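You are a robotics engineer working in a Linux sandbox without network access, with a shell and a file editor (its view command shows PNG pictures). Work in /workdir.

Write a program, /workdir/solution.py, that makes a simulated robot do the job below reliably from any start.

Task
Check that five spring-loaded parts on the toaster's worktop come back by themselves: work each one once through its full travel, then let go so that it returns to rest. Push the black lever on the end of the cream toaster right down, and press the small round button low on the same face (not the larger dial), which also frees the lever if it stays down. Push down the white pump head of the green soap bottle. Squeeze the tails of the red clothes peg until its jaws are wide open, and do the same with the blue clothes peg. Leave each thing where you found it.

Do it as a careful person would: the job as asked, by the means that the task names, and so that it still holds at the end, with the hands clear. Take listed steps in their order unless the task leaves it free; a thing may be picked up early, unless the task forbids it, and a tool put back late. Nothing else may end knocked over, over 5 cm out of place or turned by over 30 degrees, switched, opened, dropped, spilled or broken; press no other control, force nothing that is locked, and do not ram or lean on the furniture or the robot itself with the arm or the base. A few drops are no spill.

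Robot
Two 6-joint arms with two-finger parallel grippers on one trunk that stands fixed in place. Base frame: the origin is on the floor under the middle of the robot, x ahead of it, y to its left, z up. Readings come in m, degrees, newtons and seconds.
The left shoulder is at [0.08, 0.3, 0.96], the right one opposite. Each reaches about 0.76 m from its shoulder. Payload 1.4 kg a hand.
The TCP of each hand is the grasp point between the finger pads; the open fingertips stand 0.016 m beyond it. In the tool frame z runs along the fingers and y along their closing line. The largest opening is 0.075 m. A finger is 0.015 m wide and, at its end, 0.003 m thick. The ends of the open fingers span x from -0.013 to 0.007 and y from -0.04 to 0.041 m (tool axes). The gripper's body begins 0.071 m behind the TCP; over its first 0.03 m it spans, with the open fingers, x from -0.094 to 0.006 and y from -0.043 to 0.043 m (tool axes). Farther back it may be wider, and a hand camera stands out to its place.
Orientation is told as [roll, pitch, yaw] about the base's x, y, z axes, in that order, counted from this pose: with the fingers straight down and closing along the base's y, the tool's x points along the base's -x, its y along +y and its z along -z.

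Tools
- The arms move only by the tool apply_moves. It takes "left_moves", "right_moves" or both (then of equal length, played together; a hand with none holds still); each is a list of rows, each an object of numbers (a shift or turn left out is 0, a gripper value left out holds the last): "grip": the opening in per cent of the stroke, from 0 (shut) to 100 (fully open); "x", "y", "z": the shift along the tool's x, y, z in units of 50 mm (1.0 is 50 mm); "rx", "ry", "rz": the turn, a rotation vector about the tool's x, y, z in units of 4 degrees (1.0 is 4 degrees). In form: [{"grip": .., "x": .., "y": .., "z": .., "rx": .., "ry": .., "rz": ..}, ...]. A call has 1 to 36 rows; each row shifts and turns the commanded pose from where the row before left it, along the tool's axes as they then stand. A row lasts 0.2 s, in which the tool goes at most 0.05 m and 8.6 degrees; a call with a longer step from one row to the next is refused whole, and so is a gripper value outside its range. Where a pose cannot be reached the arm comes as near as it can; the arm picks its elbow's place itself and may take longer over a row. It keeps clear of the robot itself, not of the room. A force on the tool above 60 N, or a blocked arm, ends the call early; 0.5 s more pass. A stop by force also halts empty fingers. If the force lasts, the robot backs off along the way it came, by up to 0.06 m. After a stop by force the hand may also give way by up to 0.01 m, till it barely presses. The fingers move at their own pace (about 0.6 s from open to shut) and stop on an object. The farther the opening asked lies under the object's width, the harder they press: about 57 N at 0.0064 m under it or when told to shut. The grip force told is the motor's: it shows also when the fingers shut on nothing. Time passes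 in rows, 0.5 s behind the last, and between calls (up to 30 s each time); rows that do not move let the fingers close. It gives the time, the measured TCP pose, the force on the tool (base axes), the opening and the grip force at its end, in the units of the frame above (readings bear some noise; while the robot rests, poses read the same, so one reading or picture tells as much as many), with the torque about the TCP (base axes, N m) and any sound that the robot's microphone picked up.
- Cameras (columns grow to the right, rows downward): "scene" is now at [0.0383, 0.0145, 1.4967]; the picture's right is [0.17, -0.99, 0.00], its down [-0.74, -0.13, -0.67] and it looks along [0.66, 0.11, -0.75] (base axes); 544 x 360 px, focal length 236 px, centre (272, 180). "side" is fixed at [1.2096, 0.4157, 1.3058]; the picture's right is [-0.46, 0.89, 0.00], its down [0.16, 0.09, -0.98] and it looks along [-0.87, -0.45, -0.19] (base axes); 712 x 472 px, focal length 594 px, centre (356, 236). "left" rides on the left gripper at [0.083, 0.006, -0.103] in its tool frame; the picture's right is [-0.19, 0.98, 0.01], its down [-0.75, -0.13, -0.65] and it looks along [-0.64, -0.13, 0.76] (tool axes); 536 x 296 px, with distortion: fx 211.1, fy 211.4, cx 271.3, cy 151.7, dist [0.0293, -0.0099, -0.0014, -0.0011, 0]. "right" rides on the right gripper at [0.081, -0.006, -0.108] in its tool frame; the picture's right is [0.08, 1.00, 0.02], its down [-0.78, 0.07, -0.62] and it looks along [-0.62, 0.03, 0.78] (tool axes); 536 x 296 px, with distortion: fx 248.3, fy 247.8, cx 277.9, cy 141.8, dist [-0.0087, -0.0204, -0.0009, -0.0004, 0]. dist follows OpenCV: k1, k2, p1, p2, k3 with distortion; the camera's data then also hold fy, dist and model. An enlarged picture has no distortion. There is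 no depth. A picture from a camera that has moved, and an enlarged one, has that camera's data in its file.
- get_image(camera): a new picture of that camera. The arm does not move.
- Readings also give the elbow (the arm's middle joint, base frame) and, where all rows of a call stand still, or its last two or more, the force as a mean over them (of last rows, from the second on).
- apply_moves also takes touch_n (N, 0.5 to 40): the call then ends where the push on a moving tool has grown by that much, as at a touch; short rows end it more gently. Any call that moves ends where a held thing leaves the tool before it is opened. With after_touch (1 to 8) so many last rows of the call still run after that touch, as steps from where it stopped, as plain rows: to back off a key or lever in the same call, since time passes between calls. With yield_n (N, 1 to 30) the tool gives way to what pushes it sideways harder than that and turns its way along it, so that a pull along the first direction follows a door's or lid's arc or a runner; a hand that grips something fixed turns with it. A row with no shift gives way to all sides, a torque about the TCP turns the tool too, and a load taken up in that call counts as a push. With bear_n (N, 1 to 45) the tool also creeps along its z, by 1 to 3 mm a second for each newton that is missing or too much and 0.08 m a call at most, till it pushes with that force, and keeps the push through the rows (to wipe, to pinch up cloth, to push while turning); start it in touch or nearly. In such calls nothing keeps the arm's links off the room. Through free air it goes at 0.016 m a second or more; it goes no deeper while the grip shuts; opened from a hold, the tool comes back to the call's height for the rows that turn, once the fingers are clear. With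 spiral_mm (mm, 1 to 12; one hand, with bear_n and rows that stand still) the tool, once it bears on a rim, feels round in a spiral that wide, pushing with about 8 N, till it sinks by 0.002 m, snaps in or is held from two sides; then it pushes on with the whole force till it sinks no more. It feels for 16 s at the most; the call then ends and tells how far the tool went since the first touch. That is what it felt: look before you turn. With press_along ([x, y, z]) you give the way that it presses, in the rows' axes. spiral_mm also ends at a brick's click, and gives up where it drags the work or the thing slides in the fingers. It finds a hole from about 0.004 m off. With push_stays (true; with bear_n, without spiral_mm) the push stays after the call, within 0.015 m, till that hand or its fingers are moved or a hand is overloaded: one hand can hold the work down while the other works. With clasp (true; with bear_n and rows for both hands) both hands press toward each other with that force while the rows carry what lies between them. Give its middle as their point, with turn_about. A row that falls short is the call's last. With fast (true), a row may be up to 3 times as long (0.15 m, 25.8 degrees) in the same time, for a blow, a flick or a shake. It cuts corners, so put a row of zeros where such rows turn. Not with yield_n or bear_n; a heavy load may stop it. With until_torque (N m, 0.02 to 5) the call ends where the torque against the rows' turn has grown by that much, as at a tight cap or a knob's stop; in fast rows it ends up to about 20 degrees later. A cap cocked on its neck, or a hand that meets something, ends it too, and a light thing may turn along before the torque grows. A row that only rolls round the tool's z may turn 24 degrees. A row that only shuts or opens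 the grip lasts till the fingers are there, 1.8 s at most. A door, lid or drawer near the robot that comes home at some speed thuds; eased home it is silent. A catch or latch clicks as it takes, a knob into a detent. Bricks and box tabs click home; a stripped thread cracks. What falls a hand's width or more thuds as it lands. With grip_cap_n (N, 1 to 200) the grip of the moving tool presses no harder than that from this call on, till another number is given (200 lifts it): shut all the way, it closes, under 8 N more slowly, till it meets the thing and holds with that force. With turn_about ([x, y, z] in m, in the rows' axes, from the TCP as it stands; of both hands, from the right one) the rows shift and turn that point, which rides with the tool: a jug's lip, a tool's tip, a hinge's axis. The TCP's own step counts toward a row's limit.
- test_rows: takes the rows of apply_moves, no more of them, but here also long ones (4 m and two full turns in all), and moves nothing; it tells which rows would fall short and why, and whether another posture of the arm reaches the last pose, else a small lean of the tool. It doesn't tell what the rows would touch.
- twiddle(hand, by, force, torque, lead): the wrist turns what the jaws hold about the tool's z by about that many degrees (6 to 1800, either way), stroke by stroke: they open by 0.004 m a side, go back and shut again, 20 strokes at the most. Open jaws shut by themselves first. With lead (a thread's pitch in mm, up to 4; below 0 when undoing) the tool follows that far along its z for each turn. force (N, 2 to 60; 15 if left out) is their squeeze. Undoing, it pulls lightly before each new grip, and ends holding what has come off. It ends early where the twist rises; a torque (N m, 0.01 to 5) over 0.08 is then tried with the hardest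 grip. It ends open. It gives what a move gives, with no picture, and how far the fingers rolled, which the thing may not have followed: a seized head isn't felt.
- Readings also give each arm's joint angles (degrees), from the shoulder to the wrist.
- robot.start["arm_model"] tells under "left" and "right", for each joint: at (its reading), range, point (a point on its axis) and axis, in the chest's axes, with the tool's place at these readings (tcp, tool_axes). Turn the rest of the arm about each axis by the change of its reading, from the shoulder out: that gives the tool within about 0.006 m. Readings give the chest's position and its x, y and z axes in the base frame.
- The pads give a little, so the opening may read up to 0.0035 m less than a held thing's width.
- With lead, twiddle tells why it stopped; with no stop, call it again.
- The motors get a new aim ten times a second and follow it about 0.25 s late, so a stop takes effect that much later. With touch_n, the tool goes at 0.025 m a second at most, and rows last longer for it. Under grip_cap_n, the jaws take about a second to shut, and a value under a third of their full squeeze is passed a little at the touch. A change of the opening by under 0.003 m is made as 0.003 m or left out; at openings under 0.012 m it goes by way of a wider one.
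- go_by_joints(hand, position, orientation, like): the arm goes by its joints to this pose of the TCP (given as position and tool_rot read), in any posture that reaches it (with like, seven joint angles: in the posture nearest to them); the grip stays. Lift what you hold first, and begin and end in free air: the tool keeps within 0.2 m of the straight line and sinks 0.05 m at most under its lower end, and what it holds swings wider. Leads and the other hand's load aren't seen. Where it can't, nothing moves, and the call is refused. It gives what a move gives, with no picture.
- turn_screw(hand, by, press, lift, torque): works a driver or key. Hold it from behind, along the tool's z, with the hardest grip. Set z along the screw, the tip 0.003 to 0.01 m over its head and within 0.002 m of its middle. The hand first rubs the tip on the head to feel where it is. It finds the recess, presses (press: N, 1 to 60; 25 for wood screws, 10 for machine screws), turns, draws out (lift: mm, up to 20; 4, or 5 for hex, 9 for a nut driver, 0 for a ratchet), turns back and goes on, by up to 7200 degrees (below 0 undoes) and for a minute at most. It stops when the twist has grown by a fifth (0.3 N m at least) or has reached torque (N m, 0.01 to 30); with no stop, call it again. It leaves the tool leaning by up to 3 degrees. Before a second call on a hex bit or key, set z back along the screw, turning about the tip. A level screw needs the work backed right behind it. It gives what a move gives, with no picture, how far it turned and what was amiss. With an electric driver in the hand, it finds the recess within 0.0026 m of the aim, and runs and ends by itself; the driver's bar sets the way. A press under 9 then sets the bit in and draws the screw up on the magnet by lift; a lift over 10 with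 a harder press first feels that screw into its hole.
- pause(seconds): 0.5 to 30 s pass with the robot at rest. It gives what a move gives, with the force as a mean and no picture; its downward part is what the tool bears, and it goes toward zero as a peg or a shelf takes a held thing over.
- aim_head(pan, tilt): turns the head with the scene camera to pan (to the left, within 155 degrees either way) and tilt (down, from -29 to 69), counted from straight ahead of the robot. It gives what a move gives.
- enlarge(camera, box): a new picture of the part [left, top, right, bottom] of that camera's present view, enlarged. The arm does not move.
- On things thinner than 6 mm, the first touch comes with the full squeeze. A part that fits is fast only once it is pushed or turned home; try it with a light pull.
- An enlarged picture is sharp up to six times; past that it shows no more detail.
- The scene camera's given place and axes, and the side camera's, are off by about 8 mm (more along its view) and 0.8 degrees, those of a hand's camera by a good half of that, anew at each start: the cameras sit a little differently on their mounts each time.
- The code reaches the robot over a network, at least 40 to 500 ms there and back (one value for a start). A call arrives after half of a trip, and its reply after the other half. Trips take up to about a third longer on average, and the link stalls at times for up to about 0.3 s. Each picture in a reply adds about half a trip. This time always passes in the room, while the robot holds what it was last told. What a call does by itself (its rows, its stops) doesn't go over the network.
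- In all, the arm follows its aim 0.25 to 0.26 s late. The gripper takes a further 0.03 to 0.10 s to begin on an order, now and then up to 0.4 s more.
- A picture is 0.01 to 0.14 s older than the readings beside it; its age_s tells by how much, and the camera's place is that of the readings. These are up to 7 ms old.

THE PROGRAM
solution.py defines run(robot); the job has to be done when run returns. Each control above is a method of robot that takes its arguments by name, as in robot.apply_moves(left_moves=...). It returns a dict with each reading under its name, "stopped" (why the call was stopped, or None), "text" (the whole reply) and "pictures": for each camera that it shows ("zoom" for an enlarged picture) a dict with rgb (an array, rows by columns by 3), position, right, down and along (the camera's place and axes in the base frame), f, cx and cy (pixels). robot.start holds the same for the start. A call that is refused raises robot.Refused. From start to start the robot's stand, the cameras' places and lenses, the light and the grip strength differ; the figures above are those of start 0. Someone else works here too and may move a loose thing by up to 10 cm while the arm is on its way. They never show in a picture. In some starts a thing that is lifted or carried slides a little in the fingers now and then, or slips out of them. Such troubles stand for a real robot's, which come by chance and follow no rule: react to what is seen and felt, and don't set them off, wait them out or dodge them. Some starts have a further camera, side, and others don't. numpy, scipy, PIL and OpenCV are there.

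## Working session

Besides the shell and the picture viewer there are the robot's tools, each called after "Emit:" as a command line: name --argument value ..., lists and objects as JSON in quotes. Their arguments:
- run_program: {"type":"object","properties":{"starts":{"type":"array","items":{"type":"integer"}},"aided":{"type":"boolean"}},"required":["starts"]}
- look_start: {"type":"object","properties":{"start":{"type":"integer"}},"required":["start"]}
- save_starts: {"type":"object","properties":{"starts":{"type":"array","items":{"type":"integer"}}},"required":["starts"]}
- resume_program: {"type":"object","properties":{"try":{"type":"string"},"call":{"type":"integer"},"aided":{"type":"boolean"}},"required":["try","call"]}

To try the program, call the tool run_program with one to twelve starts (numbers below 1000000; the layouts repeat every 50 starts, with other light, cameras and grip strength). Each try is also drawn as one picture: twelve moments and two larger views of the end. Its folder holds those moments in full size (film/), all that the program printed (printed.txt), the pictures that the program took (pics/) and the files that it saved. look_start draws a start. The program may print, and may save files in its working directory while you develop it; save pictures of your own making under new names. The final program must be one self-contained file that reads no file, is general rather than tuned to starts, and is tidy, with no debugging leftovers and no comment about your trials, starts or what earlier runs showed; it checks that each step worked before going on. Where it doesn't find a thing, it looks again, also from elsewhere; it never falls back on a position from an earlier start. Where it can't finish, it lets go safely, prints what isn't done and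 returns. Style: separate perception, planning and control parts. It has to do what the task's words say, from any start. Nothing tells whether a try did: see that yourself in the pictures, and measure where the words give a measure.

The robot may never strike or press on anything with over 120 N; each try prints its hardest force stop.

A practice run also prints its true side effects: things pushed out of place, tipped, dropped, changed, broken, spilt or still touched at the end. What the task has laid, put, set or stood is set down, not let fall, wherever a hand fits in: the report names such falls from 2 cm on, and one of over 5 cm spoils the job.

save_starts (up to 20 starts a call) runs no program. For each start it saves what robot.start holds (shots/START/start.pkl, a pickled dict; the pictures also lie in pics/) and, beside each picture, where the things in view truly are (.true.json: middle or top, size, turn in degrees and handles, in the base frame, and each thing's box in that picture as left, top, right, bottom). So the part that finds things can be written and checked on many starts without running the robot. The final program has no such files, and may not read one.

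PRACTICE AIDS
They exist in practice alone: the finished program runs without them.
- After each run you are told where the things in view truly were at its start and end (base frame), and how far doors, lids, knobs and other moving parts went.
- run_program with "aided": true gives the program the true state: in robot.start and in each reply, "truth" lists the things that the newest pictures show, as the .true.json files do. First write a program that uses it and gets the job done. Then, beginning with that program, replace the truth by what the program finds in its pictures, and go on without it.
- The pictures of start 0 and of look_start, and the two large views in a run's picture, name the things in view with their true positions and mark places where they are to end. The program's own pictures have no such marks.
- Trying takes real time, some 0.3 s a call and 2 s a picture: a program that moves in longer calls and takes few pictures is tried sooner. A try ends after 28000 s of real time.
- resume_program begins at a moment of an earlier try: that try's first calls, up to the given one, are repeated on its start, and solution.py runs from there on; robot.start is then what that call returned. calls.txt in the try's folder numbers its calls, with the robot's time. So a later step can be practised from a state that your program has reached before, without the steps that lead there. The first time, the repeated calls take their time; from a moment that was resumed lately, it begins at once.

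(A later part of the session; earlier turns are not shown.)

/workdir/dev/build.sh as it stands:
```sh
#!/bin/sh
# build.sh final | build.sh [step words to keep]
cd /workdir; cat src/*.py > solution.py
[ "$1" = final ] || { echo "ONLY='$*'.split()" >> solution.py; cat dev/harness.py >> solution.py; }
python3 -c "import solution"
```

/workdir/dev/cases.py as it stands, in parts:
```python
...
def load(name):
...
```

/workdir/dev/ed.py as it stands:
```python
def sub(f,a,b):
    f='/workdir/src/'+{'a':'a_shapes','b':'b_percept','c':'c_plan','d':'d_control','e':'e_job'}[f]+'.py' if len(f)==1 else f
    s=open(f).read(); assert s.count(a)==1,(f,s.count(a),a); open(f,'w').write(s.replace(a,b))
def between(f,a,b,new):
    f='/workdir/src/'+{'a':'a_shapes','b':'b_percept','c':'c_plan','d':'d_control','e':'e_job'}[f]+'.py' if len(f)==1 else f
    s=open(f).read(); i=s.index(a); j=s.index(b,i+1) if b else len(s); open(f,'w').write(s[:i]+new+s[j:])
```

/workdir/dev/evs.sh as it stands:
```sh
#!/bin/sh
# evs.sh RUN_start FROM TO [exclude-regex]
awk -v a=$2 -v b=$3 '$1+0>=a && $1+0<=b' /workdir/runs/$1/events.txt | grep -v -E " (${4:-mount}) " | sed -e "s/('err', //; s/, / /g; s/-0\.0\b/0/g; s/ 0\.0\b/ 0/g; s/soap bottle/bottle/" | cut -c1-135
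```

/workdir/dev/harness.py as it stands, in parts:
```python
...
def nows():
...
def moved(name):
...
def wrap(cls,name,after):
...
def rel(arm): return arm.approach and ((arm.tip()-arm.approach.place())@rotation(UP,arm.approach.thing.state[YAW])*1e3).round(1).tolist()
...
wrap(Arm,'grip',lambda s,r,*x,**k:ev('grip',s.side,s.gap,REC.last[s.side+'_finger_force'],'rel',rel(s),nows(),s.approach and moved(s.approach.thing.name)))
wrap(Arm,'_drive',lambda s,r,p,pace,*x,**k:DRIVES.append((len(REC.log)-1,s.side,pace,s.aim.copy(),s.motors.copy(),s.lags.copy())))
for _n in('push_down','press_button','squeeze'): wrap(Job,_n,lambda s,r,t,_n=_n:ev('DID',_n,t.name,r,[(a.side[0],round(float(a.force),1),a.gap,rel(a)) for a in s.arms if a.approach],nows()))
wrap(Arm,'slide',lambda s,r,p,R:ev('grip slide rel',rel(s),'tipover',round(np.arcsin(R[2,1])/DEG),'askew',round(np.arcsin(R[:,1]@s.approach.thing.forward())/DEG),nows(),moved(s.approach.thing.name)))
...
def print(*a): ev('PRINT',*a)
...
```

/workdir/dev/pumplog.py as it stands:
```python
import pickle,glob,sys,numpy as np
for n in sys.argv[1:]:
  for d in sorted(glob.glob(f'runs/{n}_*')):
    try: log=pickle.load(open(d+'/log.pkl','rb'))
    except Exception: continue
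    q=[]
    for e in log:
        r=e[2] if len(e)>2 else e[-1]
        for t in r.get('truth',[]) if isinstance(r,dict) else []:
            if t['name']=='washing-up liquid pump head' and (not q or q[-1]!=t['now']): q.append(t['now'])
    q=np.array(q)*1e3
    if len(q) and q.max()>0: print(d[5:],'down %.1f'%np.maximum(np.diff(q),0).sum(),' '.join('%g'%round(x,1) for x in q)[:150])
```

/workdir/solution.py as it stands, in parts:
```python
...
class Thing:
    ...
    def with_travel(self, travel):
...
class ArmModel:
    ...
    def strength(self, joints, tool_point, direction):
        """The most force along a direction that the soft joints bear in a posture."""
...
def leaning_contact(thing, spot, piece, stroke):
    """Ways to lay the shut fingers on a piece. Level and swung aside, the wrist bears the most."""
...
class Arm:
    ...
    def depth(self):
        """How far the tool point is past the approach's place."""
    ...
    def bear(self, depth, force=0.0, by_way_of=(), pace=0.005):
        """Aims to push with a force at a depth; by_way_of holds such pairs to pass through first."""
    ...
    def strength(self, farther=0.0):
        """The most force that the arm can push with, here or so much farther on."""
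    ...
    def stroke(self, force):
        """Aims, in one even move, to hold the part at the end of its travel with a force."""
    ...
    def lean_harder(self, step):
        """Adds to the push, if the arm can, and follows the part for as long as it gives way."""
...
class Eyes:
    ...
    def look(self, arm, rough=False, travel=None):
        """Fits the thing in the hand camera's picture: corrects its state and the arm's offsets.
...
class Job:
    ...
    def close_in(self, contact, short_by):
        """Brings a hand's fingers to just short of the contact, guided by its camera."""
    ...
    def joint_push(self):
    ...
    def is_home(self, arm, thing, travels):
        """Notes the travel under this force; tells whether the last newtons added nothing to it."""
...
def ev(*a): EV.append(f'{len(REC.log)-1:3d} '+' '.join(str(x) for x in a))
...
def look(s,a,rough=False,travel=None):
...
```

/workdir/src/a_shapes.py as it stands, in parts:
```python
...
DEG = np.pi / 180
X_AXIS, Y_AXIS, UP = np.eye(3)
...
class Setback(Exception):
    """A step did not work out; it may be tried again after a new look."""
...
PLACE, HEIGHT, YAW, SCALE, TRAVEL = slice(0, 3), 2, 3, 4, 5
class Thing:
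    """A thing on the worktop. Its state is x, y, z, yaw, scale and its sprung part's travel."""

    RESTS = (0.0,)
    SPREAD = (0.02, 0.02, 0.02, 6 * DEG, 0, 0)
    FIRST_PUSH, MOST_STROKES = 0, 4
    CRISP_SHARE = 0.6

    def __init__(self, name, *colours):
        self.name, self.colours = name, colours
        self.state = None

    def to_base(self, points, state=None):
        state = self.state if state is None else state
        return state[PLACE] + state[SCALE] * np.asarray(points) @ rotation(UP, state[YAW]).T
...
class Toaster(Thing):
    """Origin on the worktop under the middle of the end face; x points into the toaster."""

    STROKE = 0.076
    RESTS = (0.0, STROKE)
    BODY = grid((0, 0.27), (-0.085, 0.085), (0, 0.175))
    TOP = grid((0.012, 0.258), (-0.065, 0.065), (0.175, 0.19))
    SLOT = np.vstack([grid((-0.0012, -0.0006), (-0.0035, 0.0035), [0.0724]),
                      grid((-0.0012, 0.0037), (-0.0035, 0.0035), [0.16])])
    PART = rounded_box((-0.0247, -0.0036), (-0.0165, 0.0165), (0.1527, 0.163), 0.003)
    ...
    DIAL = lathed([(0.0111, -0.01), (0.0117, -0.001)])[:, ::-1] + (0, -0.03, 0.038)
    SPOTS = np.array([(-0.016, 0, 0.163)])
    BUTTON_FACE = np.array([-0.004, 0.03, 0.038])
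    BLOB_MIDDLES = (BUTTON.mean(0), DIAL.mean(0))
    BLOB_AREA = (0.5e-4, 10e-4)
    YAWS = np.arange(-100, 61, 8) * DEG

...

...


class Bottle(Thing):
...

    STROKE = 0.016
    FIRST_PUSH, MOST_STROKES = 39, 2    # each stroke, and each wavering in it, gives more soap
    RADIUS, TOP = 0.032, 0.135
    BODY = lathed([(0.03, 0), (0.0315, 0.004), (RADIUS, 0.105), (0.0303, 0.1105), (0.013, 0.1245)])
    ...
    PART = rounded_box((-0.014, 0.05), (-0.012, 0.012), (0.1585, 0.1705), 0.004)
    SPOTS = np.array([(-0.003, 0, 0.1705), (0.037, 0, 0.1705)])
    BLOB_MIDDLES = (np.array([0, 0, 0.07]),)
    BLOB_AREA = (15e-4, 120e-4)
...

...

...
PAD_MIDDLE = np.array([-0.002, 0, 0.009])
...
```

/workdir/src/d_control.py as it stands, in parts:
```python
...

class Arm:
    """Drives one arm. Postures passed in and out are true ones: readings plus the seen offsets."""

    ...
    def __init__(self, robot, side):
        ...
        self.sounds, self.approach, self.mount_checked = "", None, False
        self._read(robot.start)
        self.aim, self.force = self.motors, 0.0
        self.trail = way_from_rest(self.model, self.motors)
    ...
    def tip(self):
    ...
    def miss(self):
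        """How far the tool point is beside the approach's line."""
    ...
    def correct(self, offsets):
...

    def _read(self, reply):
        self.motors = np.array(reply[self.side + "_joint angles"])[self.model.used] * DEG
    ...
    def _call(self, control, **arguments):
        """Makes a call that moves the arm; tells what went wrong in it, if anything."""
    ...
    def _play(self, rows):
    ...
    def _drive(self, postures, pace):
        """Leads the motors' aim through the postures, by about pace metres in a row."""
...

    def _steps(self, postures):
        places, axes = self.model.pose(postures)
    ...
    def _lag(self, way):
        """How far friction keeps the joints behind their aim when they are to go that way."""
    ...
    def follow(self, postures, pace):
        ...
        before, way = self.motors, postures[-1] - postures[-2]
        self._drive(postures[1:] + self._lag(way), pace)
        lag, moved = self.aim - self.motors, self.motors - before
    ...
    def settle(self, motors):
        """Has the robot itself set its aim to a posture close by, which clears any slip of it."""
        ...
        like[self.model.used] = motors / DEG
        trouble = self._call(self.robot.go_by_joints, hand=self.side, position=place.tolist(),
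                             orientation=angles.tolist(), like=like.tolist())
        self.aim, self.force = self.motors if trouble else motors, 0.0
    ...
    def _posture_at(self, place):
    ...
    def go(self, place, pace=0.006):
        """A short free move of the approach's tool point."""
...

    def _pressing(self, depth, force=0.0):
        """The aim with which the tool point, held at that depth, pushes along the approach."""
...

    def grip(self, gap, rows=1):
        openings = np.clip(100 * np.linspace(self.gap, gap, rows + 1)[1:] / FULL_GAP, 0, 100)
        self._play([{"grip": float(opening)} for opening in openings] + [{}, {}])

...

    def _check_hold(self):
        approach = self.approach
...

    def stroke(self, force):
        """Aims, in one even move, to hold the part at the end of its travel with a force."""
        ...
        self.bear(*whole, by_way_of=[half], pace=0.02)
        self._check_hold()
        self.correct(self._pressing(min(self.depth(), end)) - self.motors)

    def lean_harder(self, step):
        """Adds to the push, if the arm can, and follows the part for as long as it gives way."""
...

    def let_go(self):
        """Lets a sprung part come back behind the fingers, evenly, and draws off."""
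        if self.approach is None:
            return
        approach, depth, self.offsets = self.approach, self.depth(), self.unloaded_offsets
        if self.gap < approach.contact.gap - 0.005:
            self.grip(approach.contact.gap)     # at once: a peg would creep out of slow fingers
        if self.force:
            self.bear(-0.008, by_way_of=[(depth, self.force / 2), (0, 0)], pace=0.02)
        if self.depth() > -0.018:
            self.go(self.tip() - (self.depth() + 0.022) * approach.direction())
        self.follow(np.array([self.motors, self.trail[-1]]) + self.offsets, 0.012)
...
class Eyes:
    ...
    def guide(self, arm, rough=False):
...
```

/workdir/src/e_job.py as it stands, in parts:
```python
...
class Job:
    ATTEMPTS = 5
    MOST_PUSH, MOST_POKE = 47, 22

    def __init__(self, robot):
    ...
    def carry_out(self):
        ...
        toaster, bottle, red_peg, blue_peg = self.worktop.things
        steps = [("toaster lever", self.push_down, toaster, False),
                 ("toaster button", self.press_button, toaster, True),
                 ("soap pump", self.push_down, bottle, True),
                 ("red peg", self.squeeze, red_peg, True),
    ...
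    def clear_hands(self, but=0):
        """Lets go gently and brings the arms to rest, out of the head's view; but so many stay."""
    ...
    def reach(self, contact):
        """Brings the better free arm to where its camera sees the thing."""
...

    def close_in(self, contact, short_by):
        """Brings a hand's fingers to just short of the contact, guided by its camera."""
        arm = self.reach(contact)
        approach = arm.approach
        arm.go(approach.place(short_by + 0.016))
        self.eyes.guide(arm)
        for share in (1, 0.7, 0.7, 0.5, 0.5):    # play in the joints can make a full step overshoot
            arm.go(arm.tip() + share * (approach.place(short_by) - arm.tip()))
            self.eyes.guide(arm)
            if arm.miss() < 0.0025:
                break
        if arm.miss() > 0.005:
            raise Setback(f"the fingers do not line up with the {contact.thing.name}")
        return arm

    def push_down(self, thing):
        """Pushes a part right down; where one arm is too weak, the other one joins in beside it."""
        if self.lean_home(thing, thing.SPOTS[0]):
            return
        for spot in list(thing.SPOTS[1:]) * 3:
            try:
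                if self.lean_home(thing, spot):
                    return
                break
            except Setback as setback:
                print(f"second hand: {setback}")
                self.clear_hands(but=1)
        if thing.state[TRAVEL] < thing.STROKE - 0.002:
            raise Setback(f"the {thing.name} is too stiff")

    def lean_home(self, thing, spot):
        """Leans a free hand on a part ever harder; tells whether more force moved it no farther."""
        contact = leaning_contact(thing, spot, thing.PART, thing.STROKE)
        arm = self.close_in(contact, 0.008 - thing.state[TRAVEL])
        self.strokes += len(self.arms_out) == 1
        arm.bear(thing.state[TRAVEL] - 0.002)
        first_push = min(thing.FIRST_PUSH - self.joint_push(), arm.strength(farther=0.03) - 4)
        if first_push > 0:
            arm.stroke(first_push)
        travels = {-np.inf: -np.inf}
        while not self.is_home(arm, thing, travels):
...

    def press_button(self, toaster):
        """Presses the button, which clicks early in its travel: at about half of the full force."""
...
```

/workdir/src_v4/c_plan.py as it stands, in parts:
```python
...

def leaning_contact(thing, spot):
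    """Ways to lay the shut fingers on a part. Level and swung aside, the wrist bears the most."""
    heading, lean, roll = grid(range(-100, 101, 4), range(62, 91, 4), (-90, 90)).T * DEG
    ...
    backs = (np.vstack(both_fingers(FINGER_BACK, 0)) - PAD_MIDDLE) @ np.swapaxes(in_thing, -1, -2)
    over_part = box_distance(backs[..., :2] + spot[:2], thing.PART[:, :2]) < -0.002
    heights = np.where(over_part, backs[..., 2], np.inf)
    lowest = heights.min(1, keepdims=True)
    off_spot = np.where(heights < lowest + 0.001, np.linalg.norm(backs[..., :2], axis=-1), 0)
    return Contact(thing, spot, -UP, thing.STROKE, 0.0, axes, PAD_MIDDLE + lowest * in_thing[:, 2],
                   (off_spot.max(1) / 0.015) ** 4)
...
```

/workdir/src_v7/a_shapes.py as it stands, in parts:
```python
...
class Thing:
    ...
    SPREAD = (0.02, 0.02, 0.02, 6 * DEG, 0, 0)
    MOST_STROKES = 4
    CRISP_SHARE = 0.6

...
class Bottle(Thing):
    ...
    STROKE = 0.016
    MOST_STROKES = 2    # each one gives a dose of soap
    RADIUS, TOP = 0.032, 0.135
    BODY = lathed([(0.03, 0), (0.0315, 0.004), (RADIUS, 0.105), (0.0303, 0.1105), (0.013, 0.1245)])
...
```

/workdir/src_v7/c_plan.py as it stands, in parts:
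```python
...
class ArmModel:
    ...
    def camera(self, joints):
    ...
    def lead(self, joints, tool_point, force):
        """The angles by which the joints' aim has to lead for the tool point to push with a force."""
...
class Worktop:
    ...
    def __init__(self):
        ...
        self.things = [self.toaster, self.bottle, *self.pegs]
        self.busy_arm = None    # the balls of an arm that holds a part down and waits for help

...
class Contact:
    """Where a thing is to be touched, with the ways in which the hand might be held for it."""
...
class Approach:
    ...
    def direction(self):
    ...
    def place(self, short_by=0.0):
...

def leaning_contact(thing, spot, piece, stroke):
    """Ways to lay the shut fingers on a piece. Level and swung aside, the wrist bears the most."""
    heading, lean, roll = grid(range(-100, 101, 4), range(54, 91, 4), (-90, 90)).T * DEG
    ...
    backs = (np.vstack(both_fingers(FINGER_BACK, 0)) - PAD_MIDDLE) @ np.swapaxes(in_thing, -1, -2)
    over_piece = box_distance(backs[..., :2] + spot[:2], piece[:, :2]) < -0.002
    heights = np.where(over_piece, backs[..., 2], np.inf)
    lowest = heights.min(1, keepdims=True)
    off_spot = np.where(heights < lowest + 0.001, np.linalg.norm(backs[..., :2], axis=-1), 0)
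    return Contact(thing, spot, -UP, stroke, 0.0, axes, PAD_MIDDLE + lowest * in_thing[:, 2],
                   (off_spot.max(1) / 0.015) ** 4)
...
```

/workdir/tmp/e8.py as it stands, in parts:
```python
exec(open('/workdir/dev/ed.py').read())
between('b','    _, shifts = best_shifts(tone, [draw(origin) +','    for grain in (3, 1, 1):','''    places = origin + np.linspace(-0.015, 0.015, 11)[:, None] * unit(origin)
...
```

```bash
cd /workdir && cat > dev/x3.py <<'EOF'

def lean_home(self, thing, spot):
    contact = leaning_contact(thing, spot, thing.PART, thing.STROKE)
    arm = self.close_in(contact, 0.008)
    arm.bear(-0.003)
    wanted=thing.FIRST_PUSH - self.joint_push(); st=arm.strength(farther=0.035)-1
    ev('bear strength',st)
    arm.stroke(min(wanted,st))
    if st<wanted+4 and len(self.arms_out)==1:
        self.eyes.look(arm, travel=thing.STROKE)
        thing.state = thing.with_travel(min(arm.depth(), thing.STROKE))
        return False
    travels = {-np.inf: -np.inf}
    while not self.is_home(arm, thing, travels):
        if self.joint_push() >= self.MOST_PUSH or not arm.lean_harder(2):
            return False
    return True
Job.lean_home=lean_home
EOF
sh dev/build.sh pump; cat dev/x3.py >> solution.py
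```

```text
(no output)
```

Emit:
run_program --starts '[0,7,16,4]' --aided true

```text
start 0: the program ran to its end; ended at 116 s after 58 calls; force stops 0; side effects: spilled 3 ml or g; picture: runs/040_start0/film.png
truly, at the start (base frame, m): toaster lever middle [0.712, -0.245, 1.036], slid to -0.0 (shut 0.0, open 0.076); toaster cancel button middle [0.664, -0.146, 0.948], slid to -0.0 (shut 0.0, open 0.002); washing-up liquid pump head middle [0.675, 0.133, 1.074], slid to -0.0 (shut 0.0, open 0.016); seventh clothes peg jaw middle [0.559, -0.022, 0.915], turned to -0.0 degrees (shut 0.0, open 16.0); ninth clothes peg jaw middle [0.537, -0.092, 0.915], turned to -0.0 degrees (shut 0.0, open 16.0); toaster browning dial middle [0.617, -0.184, 0.948], turned to 100.0 degrees (shut 0.0, open 250.0); clothes peg middle [0.544, -0.088, 0.915], turned 39.0 degrees; washing-up liquid pump middle [0.68, 0.15, 0.978], turned -18.0 degrees; clothes peg middle [0.568, -0.02, 0.915], turned 20.0 degrees; toaster middle [0.732, -0.269, 1.005], turned -138.0 degrees
truly, at the end (base frame, m): toaster lever middle [0.712, -0.245, 1.036], slid to -0.0 (shut 0.0, open 0.076); toaster cancel button middle [0.664, -0.146, 0.948], slid to -0.0 (shut 0.0, open 0.002); washing-up liquid pump head middle [0.675, 0.133, 1.074], slid to -0.0 (shut 0.0, open 0.016); seventh clothes peg jaw middle [0.559, -0.022, 0.915], turned to -0.0 degrees (shut 0.0, open 16.0); ninth clothes peg jaw middle [0.537, -0.092, 0.915], turned to -0.0 degrees (shut 0.0, open 16.0); toaster browning dial middle [0.617, -0.184, 0.948], turned to 100.0 degrees (shut 0.0, open 250.0); clothes peg middle [0.544, -0.088, 0.915], turned 39.0 degrees; washing-up liquid pump middle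 [0.68, 0.15, 0.978], turned -18.0 degrees; toaster middle [0.732, -0.269, 1.005], turned -138.0 degrees; clothes peg middle [0.568, -0.02, 0.915], turned 20.0 degrees; hood isolator switch middle [0.746, -0.495, 1.206], turned to 0.0 degrees (shut 0.0, open 50.0)
truly, parts that move: toaster lever slides from 0 (shut) to 76 (open) mm: -0 at the start, -0 to -0 on the way, -0 at the end; toaster cancel button slides from 0 (shut) to 2 (open) mm: -0 at the start, -0 to -0 on the way, -0 at the end; washing-up liquid pump head slides from 0 (shut) to 16 (open) mm: -0 at the start, -0 to 16 on the way, -0 at the end; seventh clothes peg jaw turns from 0 (shut) to 16 (open) degrees: -0 at the start, -0 to -0 on the way, -0 at the end; ninth clothes peg jaw turns from 0 (shut) to 16 (open) degrees: -0 at the start, -0 to -0 on the way, -0 at the end; toaster browning dial turns from 0 (shut) to 250 (open) degrees: 100 at the start, 100 to 100 on the way, 100 at the end; hood isolator switch turns from 0 (shut) to 50 (open) degrees: 0 at the start, 0 to 0 on the way, 0 at the end; kettle switch turns from 0 (shut) to 14 (open) degrees: 0 at the start, 0 to 0 on the way, 0 at the end

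start 7: the program ran to its end; ended at 98 s after 62 calls; force stops 0; side effects: none; picture: runs/040_start7/film.png
truly, at the start (base frame, m): toaster lever middle [0.634, -0.26, 1.032], slid to -0.0 (shut 0.0, open 0.076); toaster cancel button middle [0.583, -0.163, 0.944], slid to -0.0 (shut 0.0, open 0.002); washing-up liquid pump head middle [0.607, 0.064, 1.07], slid to -0.0 (shut 0.0, open 0.016); seventh clothes peg jaw middle [0.515, 0.046, 0.911], turned to -0.0 degrees (shut 0.0, open 16.0); ninth clothes peg jaw middle [0.434, -0.177, 0.911], turned to -0.0 degrees (shut 0.0, open 16.0); clothes peg middle [0.436, -0.168, 0.911], turned 83.0 degrees; toaster browning dial middle [0.537, -0.201, 0.944], turned to 100.0 degrees (shut 0.0, open 250.0); clothes peg middle [0.521, 0.053, 0.911], turned 52.0 degrees; washing-up liquid pump middle [0.625, 0.068, 0.973], turned -77.0 degrees; toaster middle [0.655, -0.283, 1.001], turned -136.0 degrees; saucepan middle [0.698, 0.252, 0.954], turned 174.0 degrees; saucepan lid middle [0.781, 0.244, 1.021], turned 174.0 degrees
truly, at the end (base frame, m): toaster lever middle [0.634, -0.26, 1.032], slid to -0.0 (shut 0.0, open 0.076); toaster cancel button middle [0.583, -0.163, 0.944], slid to -0.0 (shut 0.0, open 0.002); washing-up liquid pump head middle [0.607, 0.064, 1.07], slid to -0.0 (shut 0.0, open 0.016); seventh clothes peg jaw middle [0.515, 0.046, 0.911], turned to -0.0 degrees (shut 0.0, open 16.0); ninth clothes peg jaw middle [0.434, -0.177, 0.911], turned to -0.0 degrees (shut 0.0, open 16.0); clothes peg middle [0.436, -0.168, 0.911], turned 83.0 degrees; toaster browning dial middle [0.537, -0.201, 0.944], turned to 100.0 degrees (shut 0.0, open 250.0); toaster middle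 [0.655, -0.283, 1.001], turned -136.0 degrees; clothes peg middle [0.521, 0.053, 0.911], turned 52.0 degrees; hood isolator switch middle [0.676, -0.508, 1.202], turned to 0.0 degrees (shut 0.0, open 50.0); fridge isolator switch middle [0.705, -0.481, 1.202], turned to 0.0 degrees (shut 0.0, open 50.0); washing-up liquid pump middle [0.625, 0.068, 0.973], turned -76.0 degrees; oven isolator switch middle [0.734, -0.453, 1.202], turned to 0.0 degrees (shut 0.0, open 50.0); saucepan middle [0.698, 0.252, 0.954], turned 174.0 degrees; dishwasher isolator switch middle [0.763, -0.426, 1.202], turned to 0.0 degrees (shut 0.0, open 50.0)
truly, parts that move: toaster lever slides from 0 (shut) to 76 (open) mm: -0 at the start, -0 to -0 on the way, -0 at the end; toaster cancel button slides from 0 (shut) to 2 (open) mm: -0 at the start, -0 to -0 on the way, -0 at the end; washing-up liquid pump head slides from 0 (shut) to 16 (open) mm: -0 at the start, -0 to 16 on the way, -0 at the end; seventh clothes peg jaw turns from 0 (shut) to 16 (open) degrees: -0 at the start, -0 to -0 on the way, -0 at the end; ninth clothes peg jaw turns from 0 (shut) to 16 (open) degrees: -0 at the start, -0 to -0 on the way, -0 at the end; toaster browning dial turns from 0 (shut) to 250 (open) degrees: 100 at the start, 100 to 100 on the way, 100 at the end; hood isolator switch turns from 0 (shut) to 50 (open) degrees: 0 at the start, 0 to 0 on the way, 0 at the end; fridge isolator switch turns from 0 (shut) to 50 (open) degrees: 0 at the start, 0 to 0 on the way, 0 at the end

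start 16: the program ran to its end; ended at 100 s after 58 calls; force stops 0; side effects: none; picture: runs/040_start16/film.png
truly, at the start (base frame, m): toaster lever middle [0.672, -0.247, 1.036], slid to -0.0 (shut 0.0, open 0.076); washing-up liquid pump head middle [0.612, 0.141, 1.074], slid to -0.0 (shut 0.0, open 0.016); seventh clothes peg jaw middle [0.53, -0.008, 0.914], turned to -0.0 degrees (shut 0.0, open 16.0); ninth clothes peg jaw middle [0.403, -0.131, 0.914], turned to -0.0 degrees (shut 0.0, open 16.0); clothes peg middle [0.411, -0.129, 0.914], turned 20.0 degrees; washing-up liquid pump middle [0.617, 0.158, 0.977], turned -16.0 degrees; toaster browning dial middle [0.575, -0.188, 0.948], turned to 100.0 degrees (shut 0.0, open 250.0); clothes peg middle [0.538, -0.009, 0.914], turned -2.0 degrees; saucepan middle [0.755, 0.175, 0.959], turned -119.0 degrees; toaster middle [0.694, -0.269, 1.005], turned -136.0 degrees; saucepan lid middle [0.795, 0.248, 1.025], turned -119.0 degrees
truly, at the end (base frame, m): toaster lever middle [0.672, -0.247, 1.036], slid to -0.0 (shut 0.0, open 0.076); toaster cancel button middle [0.621, -0.149, 0.948], slid to -0.0 (shut 0.0, open 0.002); washing-up liquid pump head middle [0.612, 0.141, 1.074], slid to -0.0 (shut 0.0, open 0.016); seventh clothes peg jaw middle [0.53, -0.008, 0.914], turned to -0.0 degrees (shut 0.0, open 16.0); ninth clothes peg jaw middle [0.403, -0.131, 0.914], turned to -0.0 degrees (shut 0.0, open 16.0); clothes peg middle [0.411, -0.129, 0.914], turned 20.0 degrees; toaster browning dial middle [0.575, -0.188, 0.948], turned to 100.0 degrees (shut 0.0, open 250.0); washing-up liquid pump middle [0.617, 0.158, 0.977], turned -16.0 degrees; toaster middle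 [0.694, -0.269, 1.005], turned -136.0 degrees; hood isolator switch middle [0.715, -0.495, 1.206], turned to 0.0 degrees (shut 0.0, open 50.0); clothes peg middle [0.538, -0.009, 0.914], turned -2.0 degrees; fridge isolator switch middle [0.744, -0.467, 1.206], turned to 0.0 degrees (shut 0.0, open 50.0)
truly, parts that move: toaster lever slides from 0 (shut) to 76 (open) mm: -0 at the start, -0 to -0 on the way, -0 at the end; washing-up liquid pump head slides from 0 (shut) to 16 (open) mm: -0 at the start, -0 to 16 on the way, -0 at the end; seventh clothes peg jaw turns from 0 (shut) to 16 (open) degrees: -0 at the start, -0 to -0 on the way, -0 at the end; ninth clothes peg jaw turns from 0 (shut) to 16 (open) degrees: -0 at the start, -0 to -0 on the way, -0 at the end; toaster browning dial turns from 0 (shut) to 250 (open) degrees: 100 at the start, 100 to 100 on the way, 100 at the end; hood isolator switch turns from 0 (shut) to 50 (open) degrees: 0 at the start, 0 to 0 on the way, 0 at the end; fridge isolator switch turns from 0 (shut) to 50 (open) degrees: 0 at the start, 0 to 0 on the way, 0 at the end; toaster cancel button slides from 0 (shut) to 2 (open) mm: -0 at the start, -0 to -0 on the way, -0 at the end

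start 4: the program ran to its end; ended at 79 s after 52 calls; force stops 0; side effects: none; picture: runs/040_start4/film.png
truly, at the start (base frame, m): toaster lever middle [0.597, -0.205, 1.044], slid to -0.0 (shut 0.0, open 0.076); washing-up liquid pump head middle [0.587, 0.09, 1.082], slid to -0.0 (shut 0.0, open 0.016); seventh clothes peg jaw middle [0.435, 0.014, 0.923], turned to -0.0 degrees (shut 0.0, open 16.0); ninth clothes peg jaw middle [0.335, -0.107, 0.923], turned to -0.0 degrees (shut 0.0, open 16.0); clothes peg middle [0.341, -0.1, 0.923], turned 58.0 degrees; toaster browning dial middle [0.5, -0.147, 0.956], turned to 100.0 degrees (shut 0.0, open 250.0); washing-up liquid pump middle [0.585, 0.107, 0.985], turned 6.0 degrees; clothes peg middle [0.444, 0.017, 0.923], turned 26.0 degrees; toaster middle [0.619, -0.228, 1.013], turned -136.0 degrees; saucepan middle [0.721, 0.293, 0.967], turned -154.0 degrees; saucepan lid middle [0.797, 0.329, 1.033], turned -154.0 degrees; baking cupboard right door middle [0.372, 0.06, 0.517], turned to 0.0 degrees (shut 0.0, open 100.0)
truly, at the end (base frame, m): toaster lever middle [0.597, -0.205, 1.044], slid to -0.0 (shut 0.0, open 0.076); toaster cancel button middle [0.546, -0.108, 0.956], slid to -0.0 (shut 0.0, open 0.002); washing-up liquid pump head middle [0.587, 0.09, 1.082], slid to -0.0 (shut 0.0, open 0.016); seventh clothes peg jaw middle [0.435, 0.014, 0.923], turned to -0.0 degrees (shut 0.0, open 16.0); ninth clothes peg jaw middle [0.335, -0.107, 0.923], turned to -0.0 degrees (shut 0.0, open 16.0); toaster browning dial middle [0.5, -0.147, 0.956], turned to 100.0 degrees (shut 0.0, open 250.0); clothes peg middle [0.341, -0.1, 0.923], turned 58.0 degrees; toaster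 middle [0.619, -0.228, 1.013], turned -136.0 degrees; washing-up liquid pump middle [0.585, 0.107, 0.985], turned 6.0 degrees; clothes peg middle [0.444, 0.017, 0.923], turned 26.0 degrees; saucepan middle [0.721, 0.293, 0.967], turned -154.0 degrees
truly, parts that move: toaster lever slides from 0 (shut) to 76 (open) mm: -0 at the start, -0 to -0 on the way, -0 at the end; washing-up liquid pump head slides from 0 (shut) to 16 (open) mm: -0 at the start, -0 to 16 on the way, -0 at the end; seventh clothes peg jaw turns from 0 (shut) to 16 (open) degrees: -0 at the start, -0 to -0 on the way, -0 at the end; ninth clothes peg jaw turns from 0 (shut) to 16 (open) degrees: -0 at the start, -0 to -0 on the way, -0 at the end; toaster browning dial turns from 0 (shut) to 250 (open) degrees: 100 at the start, 100 to 100 on the way, 100 at the end; baking cupboard right door turns from 0 (shut) to 100 (open) degrees: 0 at the start, 0 to 0 on the way, 0 at the end; toaster cancel button slides from 0 (shut) to 2 (open) mm: -0 at the start, -0 to -0 on the way, -0 at the end; kettle switch turns from 0 (shut) to 14 (open) degrees: 0 at the start, 0 to 0 on the way, 0 at the end
```

```bash
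cd /workdir && python3 dev/pumplog.py 040; for s in 0 7; do echo == $s; sh dev/evs.sh 040_start$s 20 400 | grep -E "bear|PRINT" | sed -e 's/soap bottle//; s/(.err.*off/off/' | cut -c1-130; done; python3 - <<'EOF'
import pickle
log=pickle.load(open('/workdir/runs/040_start0/log.pkl','rb'))
for c,k,r in (log[0],log[-1]):
    for t in r['truth']:
        if 'pump' in t['name']: print(t)
EOF
```

```text
040_start0 down 16.1 -0 11.4 11.3 16 11.9 11.6 -0
040_start16 down 16.1 -0 16 15.9 16 -0
040_start4 down 16.0 -0 16 -0
040_start7 down 16.1 -0 14.3 14.2 16 15.5 15.4 15.2 -0
== 0
 23 bear 0 rel [0.5 -0.6 2.0] F [3.5 -0.2 1.1] [0 0 0 0 0] [0 0 0 0]
 23 bear strength 29
 24 bear 29.0 rel [0.9 2.5 -32.9] F [-2.1 -0.5 30.0] [0 0 0.0114 0 0] [0 0 0 0]
 28 PRINT second hand: the bottle is not where it was seen
 39 bear 0 rel [-0.8 -1.5 3.1] F [-8.6 -4.0 -1.8] [0 0 0.0113 0 0] [0 0 0 0]
 39 bear strength 14
 40 bear 10.0 rel [-1.5 -0.8 -24.3] F [3.0 2.5 9.3] [0 0 0.016 0 0] [0 0 0 0]
 42 bear 12.0 rel [-0.4 -1.8 -17.8] F [-3.3 -1.9 12.5] [0 0 0.016 0 0] [0 0 0 0]
 44 bear 14.0 rel [-0.2 -1.9 -15.0] F [-2.0 -2.0 15.1] [0 0 0.016 0 0] [0 0 0 0]
 46 bear 0 rel [1.1 1.0 6.0] F [-8.9 -4.6 -2.5] [0 0 0.0119 0 0] [0 0 0 0]
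 51 bear 0 rel [1.2 -2.3 14.5] F [-2.0 0 -0.8] [0 0 0 0 0] [0 0 0 0]
 58 PRINT All five parts came back.
== 7
 25 bear 0 rel [0.4 1.0 2.0] F [-1.0 -1.3 -0.2] [0 0 0 0 0] [0 0 0 0]
 25 bear strength 33
 26 bear 33.0 rel [-2.6 0.7 -33.4] F [-4.2 0.4 32.5] [0 0 0.0143 0 0] [0 0 0 0]
 43 bear 0 rel [-0.2 -0.7 -0.3] F [7.2 2.9 1.5] [0 0 0.0142 0 0] [0 0 0 0]
 43 bear strength 21
 44 bear 6.0 rel [-0.5 -1.1 -17.4] F [6.1 2.7 5.5] [0 0 0.016 0 0] [0 0 0 0]
 46 bear 8.0 rel [-3.8 -1.2 -18.1] F [6.4 2.3 6.9] [0 0 0.016 0 0] [0 0 0 0]
 48 bear 10.0 rel [-3.7 -2.0 -19.7] F [1.3 2.9 9.4] [0 0 0.016 0 0] [0 0 0 0]
 50 bear 0 rel [0.8 1.1 9.2] F [-7.1 -2.1 -2.6] [0 0 0.0155 0 0] [0 0 0 0]
 55 bear 0 rel [0.9 0.5 12.9] F [-6.1 -0.2 -1.7] [0 0 0 0 0] [0 0 0 1]
 62 PRINT All five parts came back.
{'name': 'washing-up liquid pump head', 'centre': [0.675, 0.133, 1.074], 'handles': [[0.68, 0.15, 1.08]], 'moves': 'slides', 'axis': [0.0, 0.0, -1.0], 'now': -0.0, 'shut_open': [0.0, 0.016]}
{'name': 'washing-up liquid pump', 'centre': [0.68, 0.15, 0.978], 'size': [0.064, 0.064, 0.135], 'yaw': -18.0, 'tilt': 0, 'foot_top_z': [0.91, 1.045]}
{'name': 'washing-up liquid pump head', 'centre': [0.675, 0.133, 1.074], 'handles': [[0.68, 0.15, 1.08]], 'moves': 'slides', 'axis': [0.0, 0.0, -1.0], 'now': -0.0, 'shut_open': [0.0, 0.016]}
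{'name': 'washing-up liquid pump', 'centre': [0.68, 0.15, 0.978], 'size': [0.064, 0.064, 0.135], 'yaw': -18.0, 'tilt': 0, 'foot_top_z': [0.91, 1.045]}
```

```bash
cd /workdir && cat > tmp/e.py <<'EOF'
exec(open('dev/ed.py').read())
sub('d','''class Arm:
''','''def command(arms, control, **arguments):
    """Makes a call that moves arms; tells what went wrong in it, if anything."""
    try:
        reply = control(**arguments)
    except arms[0].robot.Refused as refusal:
        return f"refused: {refusal}"
    for arm in arms:
        arm.read(reply)
    return reply["stopped"] or ("out of reach" if "out of reach" in reply["text"] else None)


def play(moves):
    """Plays the rows that are given for one arm or, equally many, for both."""
    arms = list(moves)
    for first in range(0, len(moves[arms[0]]), 36):
        rows = {arm.side + "_moves": moves[arm][first:first + 36] for arm in arms}
        trouble = command(arms, arms[0].robot.apply_moves, **rows)
        if trouble:
            for arm in arms:
                arm.settle(arm.motors)
            raise Setback(f"a move ended early: {trouble}")


class Arm:
''')
sub('d','        self._read(robot.start)\n','        self.read(robot.start)\n')
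between('d','    def _read(self, reply):','    def _steps(self','''    def read(self, reply):
        self.motors = np.array(reply[self.side + "_joint angles"])[self.model.used] * DEG
        self.gap = reply[self.side + "_finger_gap"]
        self.sounds += str(reply.get("heard") or "")

    def _rows(self, postures, pace=None, count=None):
        """Leads the motors' aim through the postures, in count rows or by pace metres a row."""
        aims = np.vstack([self.aim, np.clip(postures - self.offsets, self.model.low, self.model.high)])
        aims = np.vstack([np.linspace(a, b, 5)[:-1] for a, b in itertools.pairwise(aims)] + [aims[-1]])
        shifts, turns = self._steps(aims)
        lengths = np.maximum(np.linalg.norm(shifts, axis=1), 0.33 * np.linalg.norm(turns, axis=1))
        along = np.append(0, np.cumsum(lengths + 1e-9))
        time = np.linspace(0, 1, (count or int(np.ceil(along[-1] / pace))) + 1)
        eased = along[-1] * time ** 2 * (3 - 2 * time)
        aims = np.column_stack([np.interp(eased, along, angles) for angles in aims.T])
        shifts, turns = self._steps(aims)
        self.aim = aims[-1]
        return [dict(zip(("x", "y", "z", "rx", "ry", "rz"), map(float, row)))
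                for row in np.hstack([shifts / 0.05, turns / (4 * DEG)])] + [{}]

''')
sub('d','self._drive(postures[1:] + self._lag(way), pace)','play({self: self._rows(postures[1:] + self._lag(way), pace)})')
sub('d','''        trouble = self._call(self.robot.go_by_joints, hand=self.side, position=place.tolist(),
                             orientation''','''        trouble = command([self], self.robot.go_by_joints, hand=self.side, position=place.tolist(),
                          orientation''')
between('d','    def _pressing(self','    def grip(self','''    def _pushing(self, *pairs):
        """For pairs of depth and force, the aims at which the tool, held there, pushes so hard."""
        approach = self.approach
        postures = [self._posture_at(approach.place(-depth)) for depth, _ in pairs]
        leads = [self.model.lead(posture, approach.tool_point, force * approach.direction())
                 for posture, (_, force) in zip(postures, pairs)]
        self.force = pairs[-1][1]
        return np.add(postures, leads) + self._lag(postures[-1] - self.joints)

    def bear(self, depth, force=0.0):
        play({self: self._rows(self._pushing((depth, force)), pace=0.005)})

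    def down_stroke(self, force):
        """Rows that bring the part to the end of its travel, evenly, and hold it with a force."""
        end = self.approach.contact.stroke
        pairs = [(end + self.USUAL_GIVE * push, push) for push in (force / 2, force)]
        return self._rows(self._pushing(*pairs), count=11)

    def up_stroke(self):
        """Rows that let the part come back behind the fingers, evenly."""
        depth, self.offsets = self.depth(), self.unloaded_offsets
        return self._rows(self._pushing((depth, self.force / 2), (0, 0), (-0.008, 0)), count=11)

    def strength(self, depth=None):
        """The most force that the arm can push with, as it stands or at a depth."""
        approach, motors = self.approach, self.motors
        if depth is not None:
            motors = self._posture_at(approach.place(-depth)) - self.offsets
        return self.model.strength(motors, approach.tool_point, approach.direction())

''')
sub('d','''self._play([{"grip": float(opening)} for opening in openings] + [{}, {}])''','''play({self: [{"grip": float(opening)} for opening in openings] + [{}, {}]})''')
between('d','    def stroke(self, force):','    def lean_harder','')
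sub('d','    def _check_hold(self):','    def check_hold(self):')
sub('d','            self._check_hold()','            self.check_hold()')
between('d','    def let_go(self):','        if self.depth() > -0.018:','''    def let_go(self):
        """Lets go of the part and draws off to where the approach began."""
        if self.approach is None:
            return
        approach = self.approach
        if self.gap < approach.contact.gap - 0.005:
            self.grip(approach.contact.gap)     # at once: a peg would creep out of slow fingers
        if self.force:
            play({self: self.up_stroke()})
        self.offsets = self.unloaded_offsets
''')
sub('a','    FIRST_PUSH, MOST_STROKES = 0, 4\n','    MOST_STROKES = 4\n')
sub('a','    FIRST_PUSH, MOST_STROKES = 39, 2    # each stroke, and each wavering in it, gives more soap\n','    MOST_STROKES = 2    # each one gives a dose of soap\n')
sub('a','    SPOTS = np.array([(-0.016, 0, 0.163)])\n','    LEVER_TOP = np.array([-0.016, 0, 0.163])\n')
sub('a','    SPOTS = np.array([(-0.003, 0, 0.1705), (0.037, 0, 0.1705)])\n','    HEAD_TOP, SPOUT_TOP = np.array([(-0.003, 0, 0.1705), (0.037, 0, 0.1705)])\n')
sub('c','def leaning_contact(thing, spot, piece, stroke):\n    """Ways to lay the shut fingers on a piece.','def leaning_contact(thing, spot):\n    """Ways to lay the shut fingers on a part.')
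sub('c','piece[:, :2]) < -0.002','thing.PART[:, :2]) < -0.002')
sub('c','''    over_piece = box''','''    over_part = box''')
sub('c','np.where(over_piece,','np.where(over_part,')
sub('c','''    return Contact(thing, spot, -UP, stroke, 0.0, axes, PAD_MIDDLE''','''    return Contact(thing, spot, -UP, thing.STROKE, 0.0, axes, PAD_MIDDLE''')
sub('c','an arm that holds a part down and waits for help','an arm that waits over a part for help')
sub('e','    MOST_PUSH, MOST_POKE = 47, 22\n','    FIRM_PUSH, MOST_PUSH, MOST_POKE = 42, 47, 22\n')
sub('e','("toaster lever", self.push_down,','("toaster lever", self.push_lever,')
sub('e','("soap pump", self.push_down,','("soap pump", self.push_pump,')
between('e','    def close_in(self','    def press_button','''    def close_in(self, contact, short_by):
        """Brings a hand's fingers to just short of the contact, guided by its camera."""
        arm = self.reach(contact)
        arm.go(arm.approach.place(short_by + 0.016))
        self.line_up(arm, short_by)
        return arm

    def line_up(self, arm, short_by):
        self.eyes.guide(arm)
        for share in (1, 0.7, 0.7, 0.5, 0.5):    # play in the joints can make a full step overshoot
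            arm.go(arm.tip() + share * (arm.approach.place(short_by) - arm.tip()))
            self.eyes.guide(arm)
            if arm.miss() < 0.0025:
                break
        if arm.miss() > 0.005:
            raise Setback(f"the fingers do not line up with the {arm.approach.thing.name}")

    def lean_home(self, arm, step):
        """Leans on a part ever harder, till the hand camera shows that it goes no farther."""
        stroke, travels = arm.approach.contact.stroke, {-np.inf: -np.inf}
        while True:
            if arm.depth() > min(stroke - 0.008, arm.approach.thing.state[TRAVEL] + 0.02):
                if self.eyes.look(arm, travel=min(arm.depth(), stroke)):
                    travel = travels[arm.force] = arm.depth()
                    before = max(far for force, far in travels.items() if force < arm.force - 2.9)
                    if stroke - 0.0045 < travel < before + 0.0007:
                        return
            if sum(each.force for each in self.arms) >= self.MOST_PUSH or not arm.lean_harder(step):
                break
        if max(travels.values()) < stroke - 0.0045:
            raise Setback(f"the {arm.approach.thing.name} is too stiff")

    def push_lever(self, toaster):
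        arm = self.close_in(leaning_contact(toaster, toaster.LEVER_TOP), 0.008 - toaster.state[TRAVEL])
        self.strokes += 1
        arm.bear(toaster.state[TRAVEL])
        self.lean_home(arm, step=2)

    def push_pump(self, bottle):
        """Each wavering would give more soap, so the head goes down, and up, in one even move."""
        hands = self.arms_out
        arm = self.close_in(leaning_contact(bottle, bottle.HEAD_TOP), 0.008)
        depth = bottle.STROKE + arm.USUAL_GIVE * self.FIRM_PUSH
        if arm.strength(depth) < self.FIRM_PUSH:
            self.bring_other_hand(leaning_contact(bottle, bottle.SPOUT_TOP))
            self.line_up(arm, 0.006)
        strengths = {hand: hand.strength(depth) for hand in hands}
        share = (self.FIRM_PUSH - 4) / max(sum(strengths.values()), self.FIRM_PUSH)
        self.strokes += 1
        for hand in hands:
            hand.bear(-0.003)
        play({hand: hand.down_stroke(share * strengths[hand]) for hand in hands})
        for hand in hands:
            hand.check_hold()
        arm = max(hands, key=strengths.get)
        arm.assume_depth(min(arm.depth(), bottle.STROKE))
        self.lean_home(arm, step=4)
        play({hand: hand.up_stroke() for hand in hands})

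    def bring_other_hand(self, contact):
        """Brings the free hand in beside one that may be too weak alone, if it can be done."""
        for _ in range(3):
            try:
                self.close_in(contact, 0.008)
                return
            except Setback as setback:
                print(f"second hand: {setback}")
                self.clear_hands(but=1)

''')
sub('d','''    def read(self, reply):''','''    def assume_depth(self, depth):
        """Takes the arm to have bent so that its tool point is truly at that depth."""
        self.correct(self._posture_at(self.approach.place(-depth)) - self.motors)

    def read(self, reply):''')
h='dev/harness.py'
sub(h,"wrap(Arm,'_drive',lambda s,r,p,pace,*x,**k:DRIVES.append((len(REC.log)-1,s.side,pace,s.aim.copy(),s.motors.copy(),s.lags.copy())))\n",
"""_play=play
def play(moves):
    try: _play(moves)
    finally:
        for s,rows in moves.items():
            if len(rows)==12 and s.approach and getattr(s,'strk',0): ev('bear stroke',s.side,round(float(s.force),1),'rel',rel(s),'F',REC.last[s.side+'_ft_force'],nows(),moved(s.approach.thing.name))
            s.strk=0
for _n in('up_stroke','down_stroke'): wrap(Arm,_n,lambda s,r,*a:setattr(s,'strk',1))
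""")
sub(h,"for _n in('push_down','press_button','squeeze'): wrap(Job,_n,lambda s,r,t,_n=_n:ev('DID',_n,t.name,r,","for _n in('lean_home','press_button','squeeze'): wrap(Job,_n,lambda s,r,t,_n=_n,**k:ev('DID',_n,getattr(t,'name',''),")
EOF
python3 tmp/e.py && sh dev/build.sh pump lever
```

```text
(no output)
```

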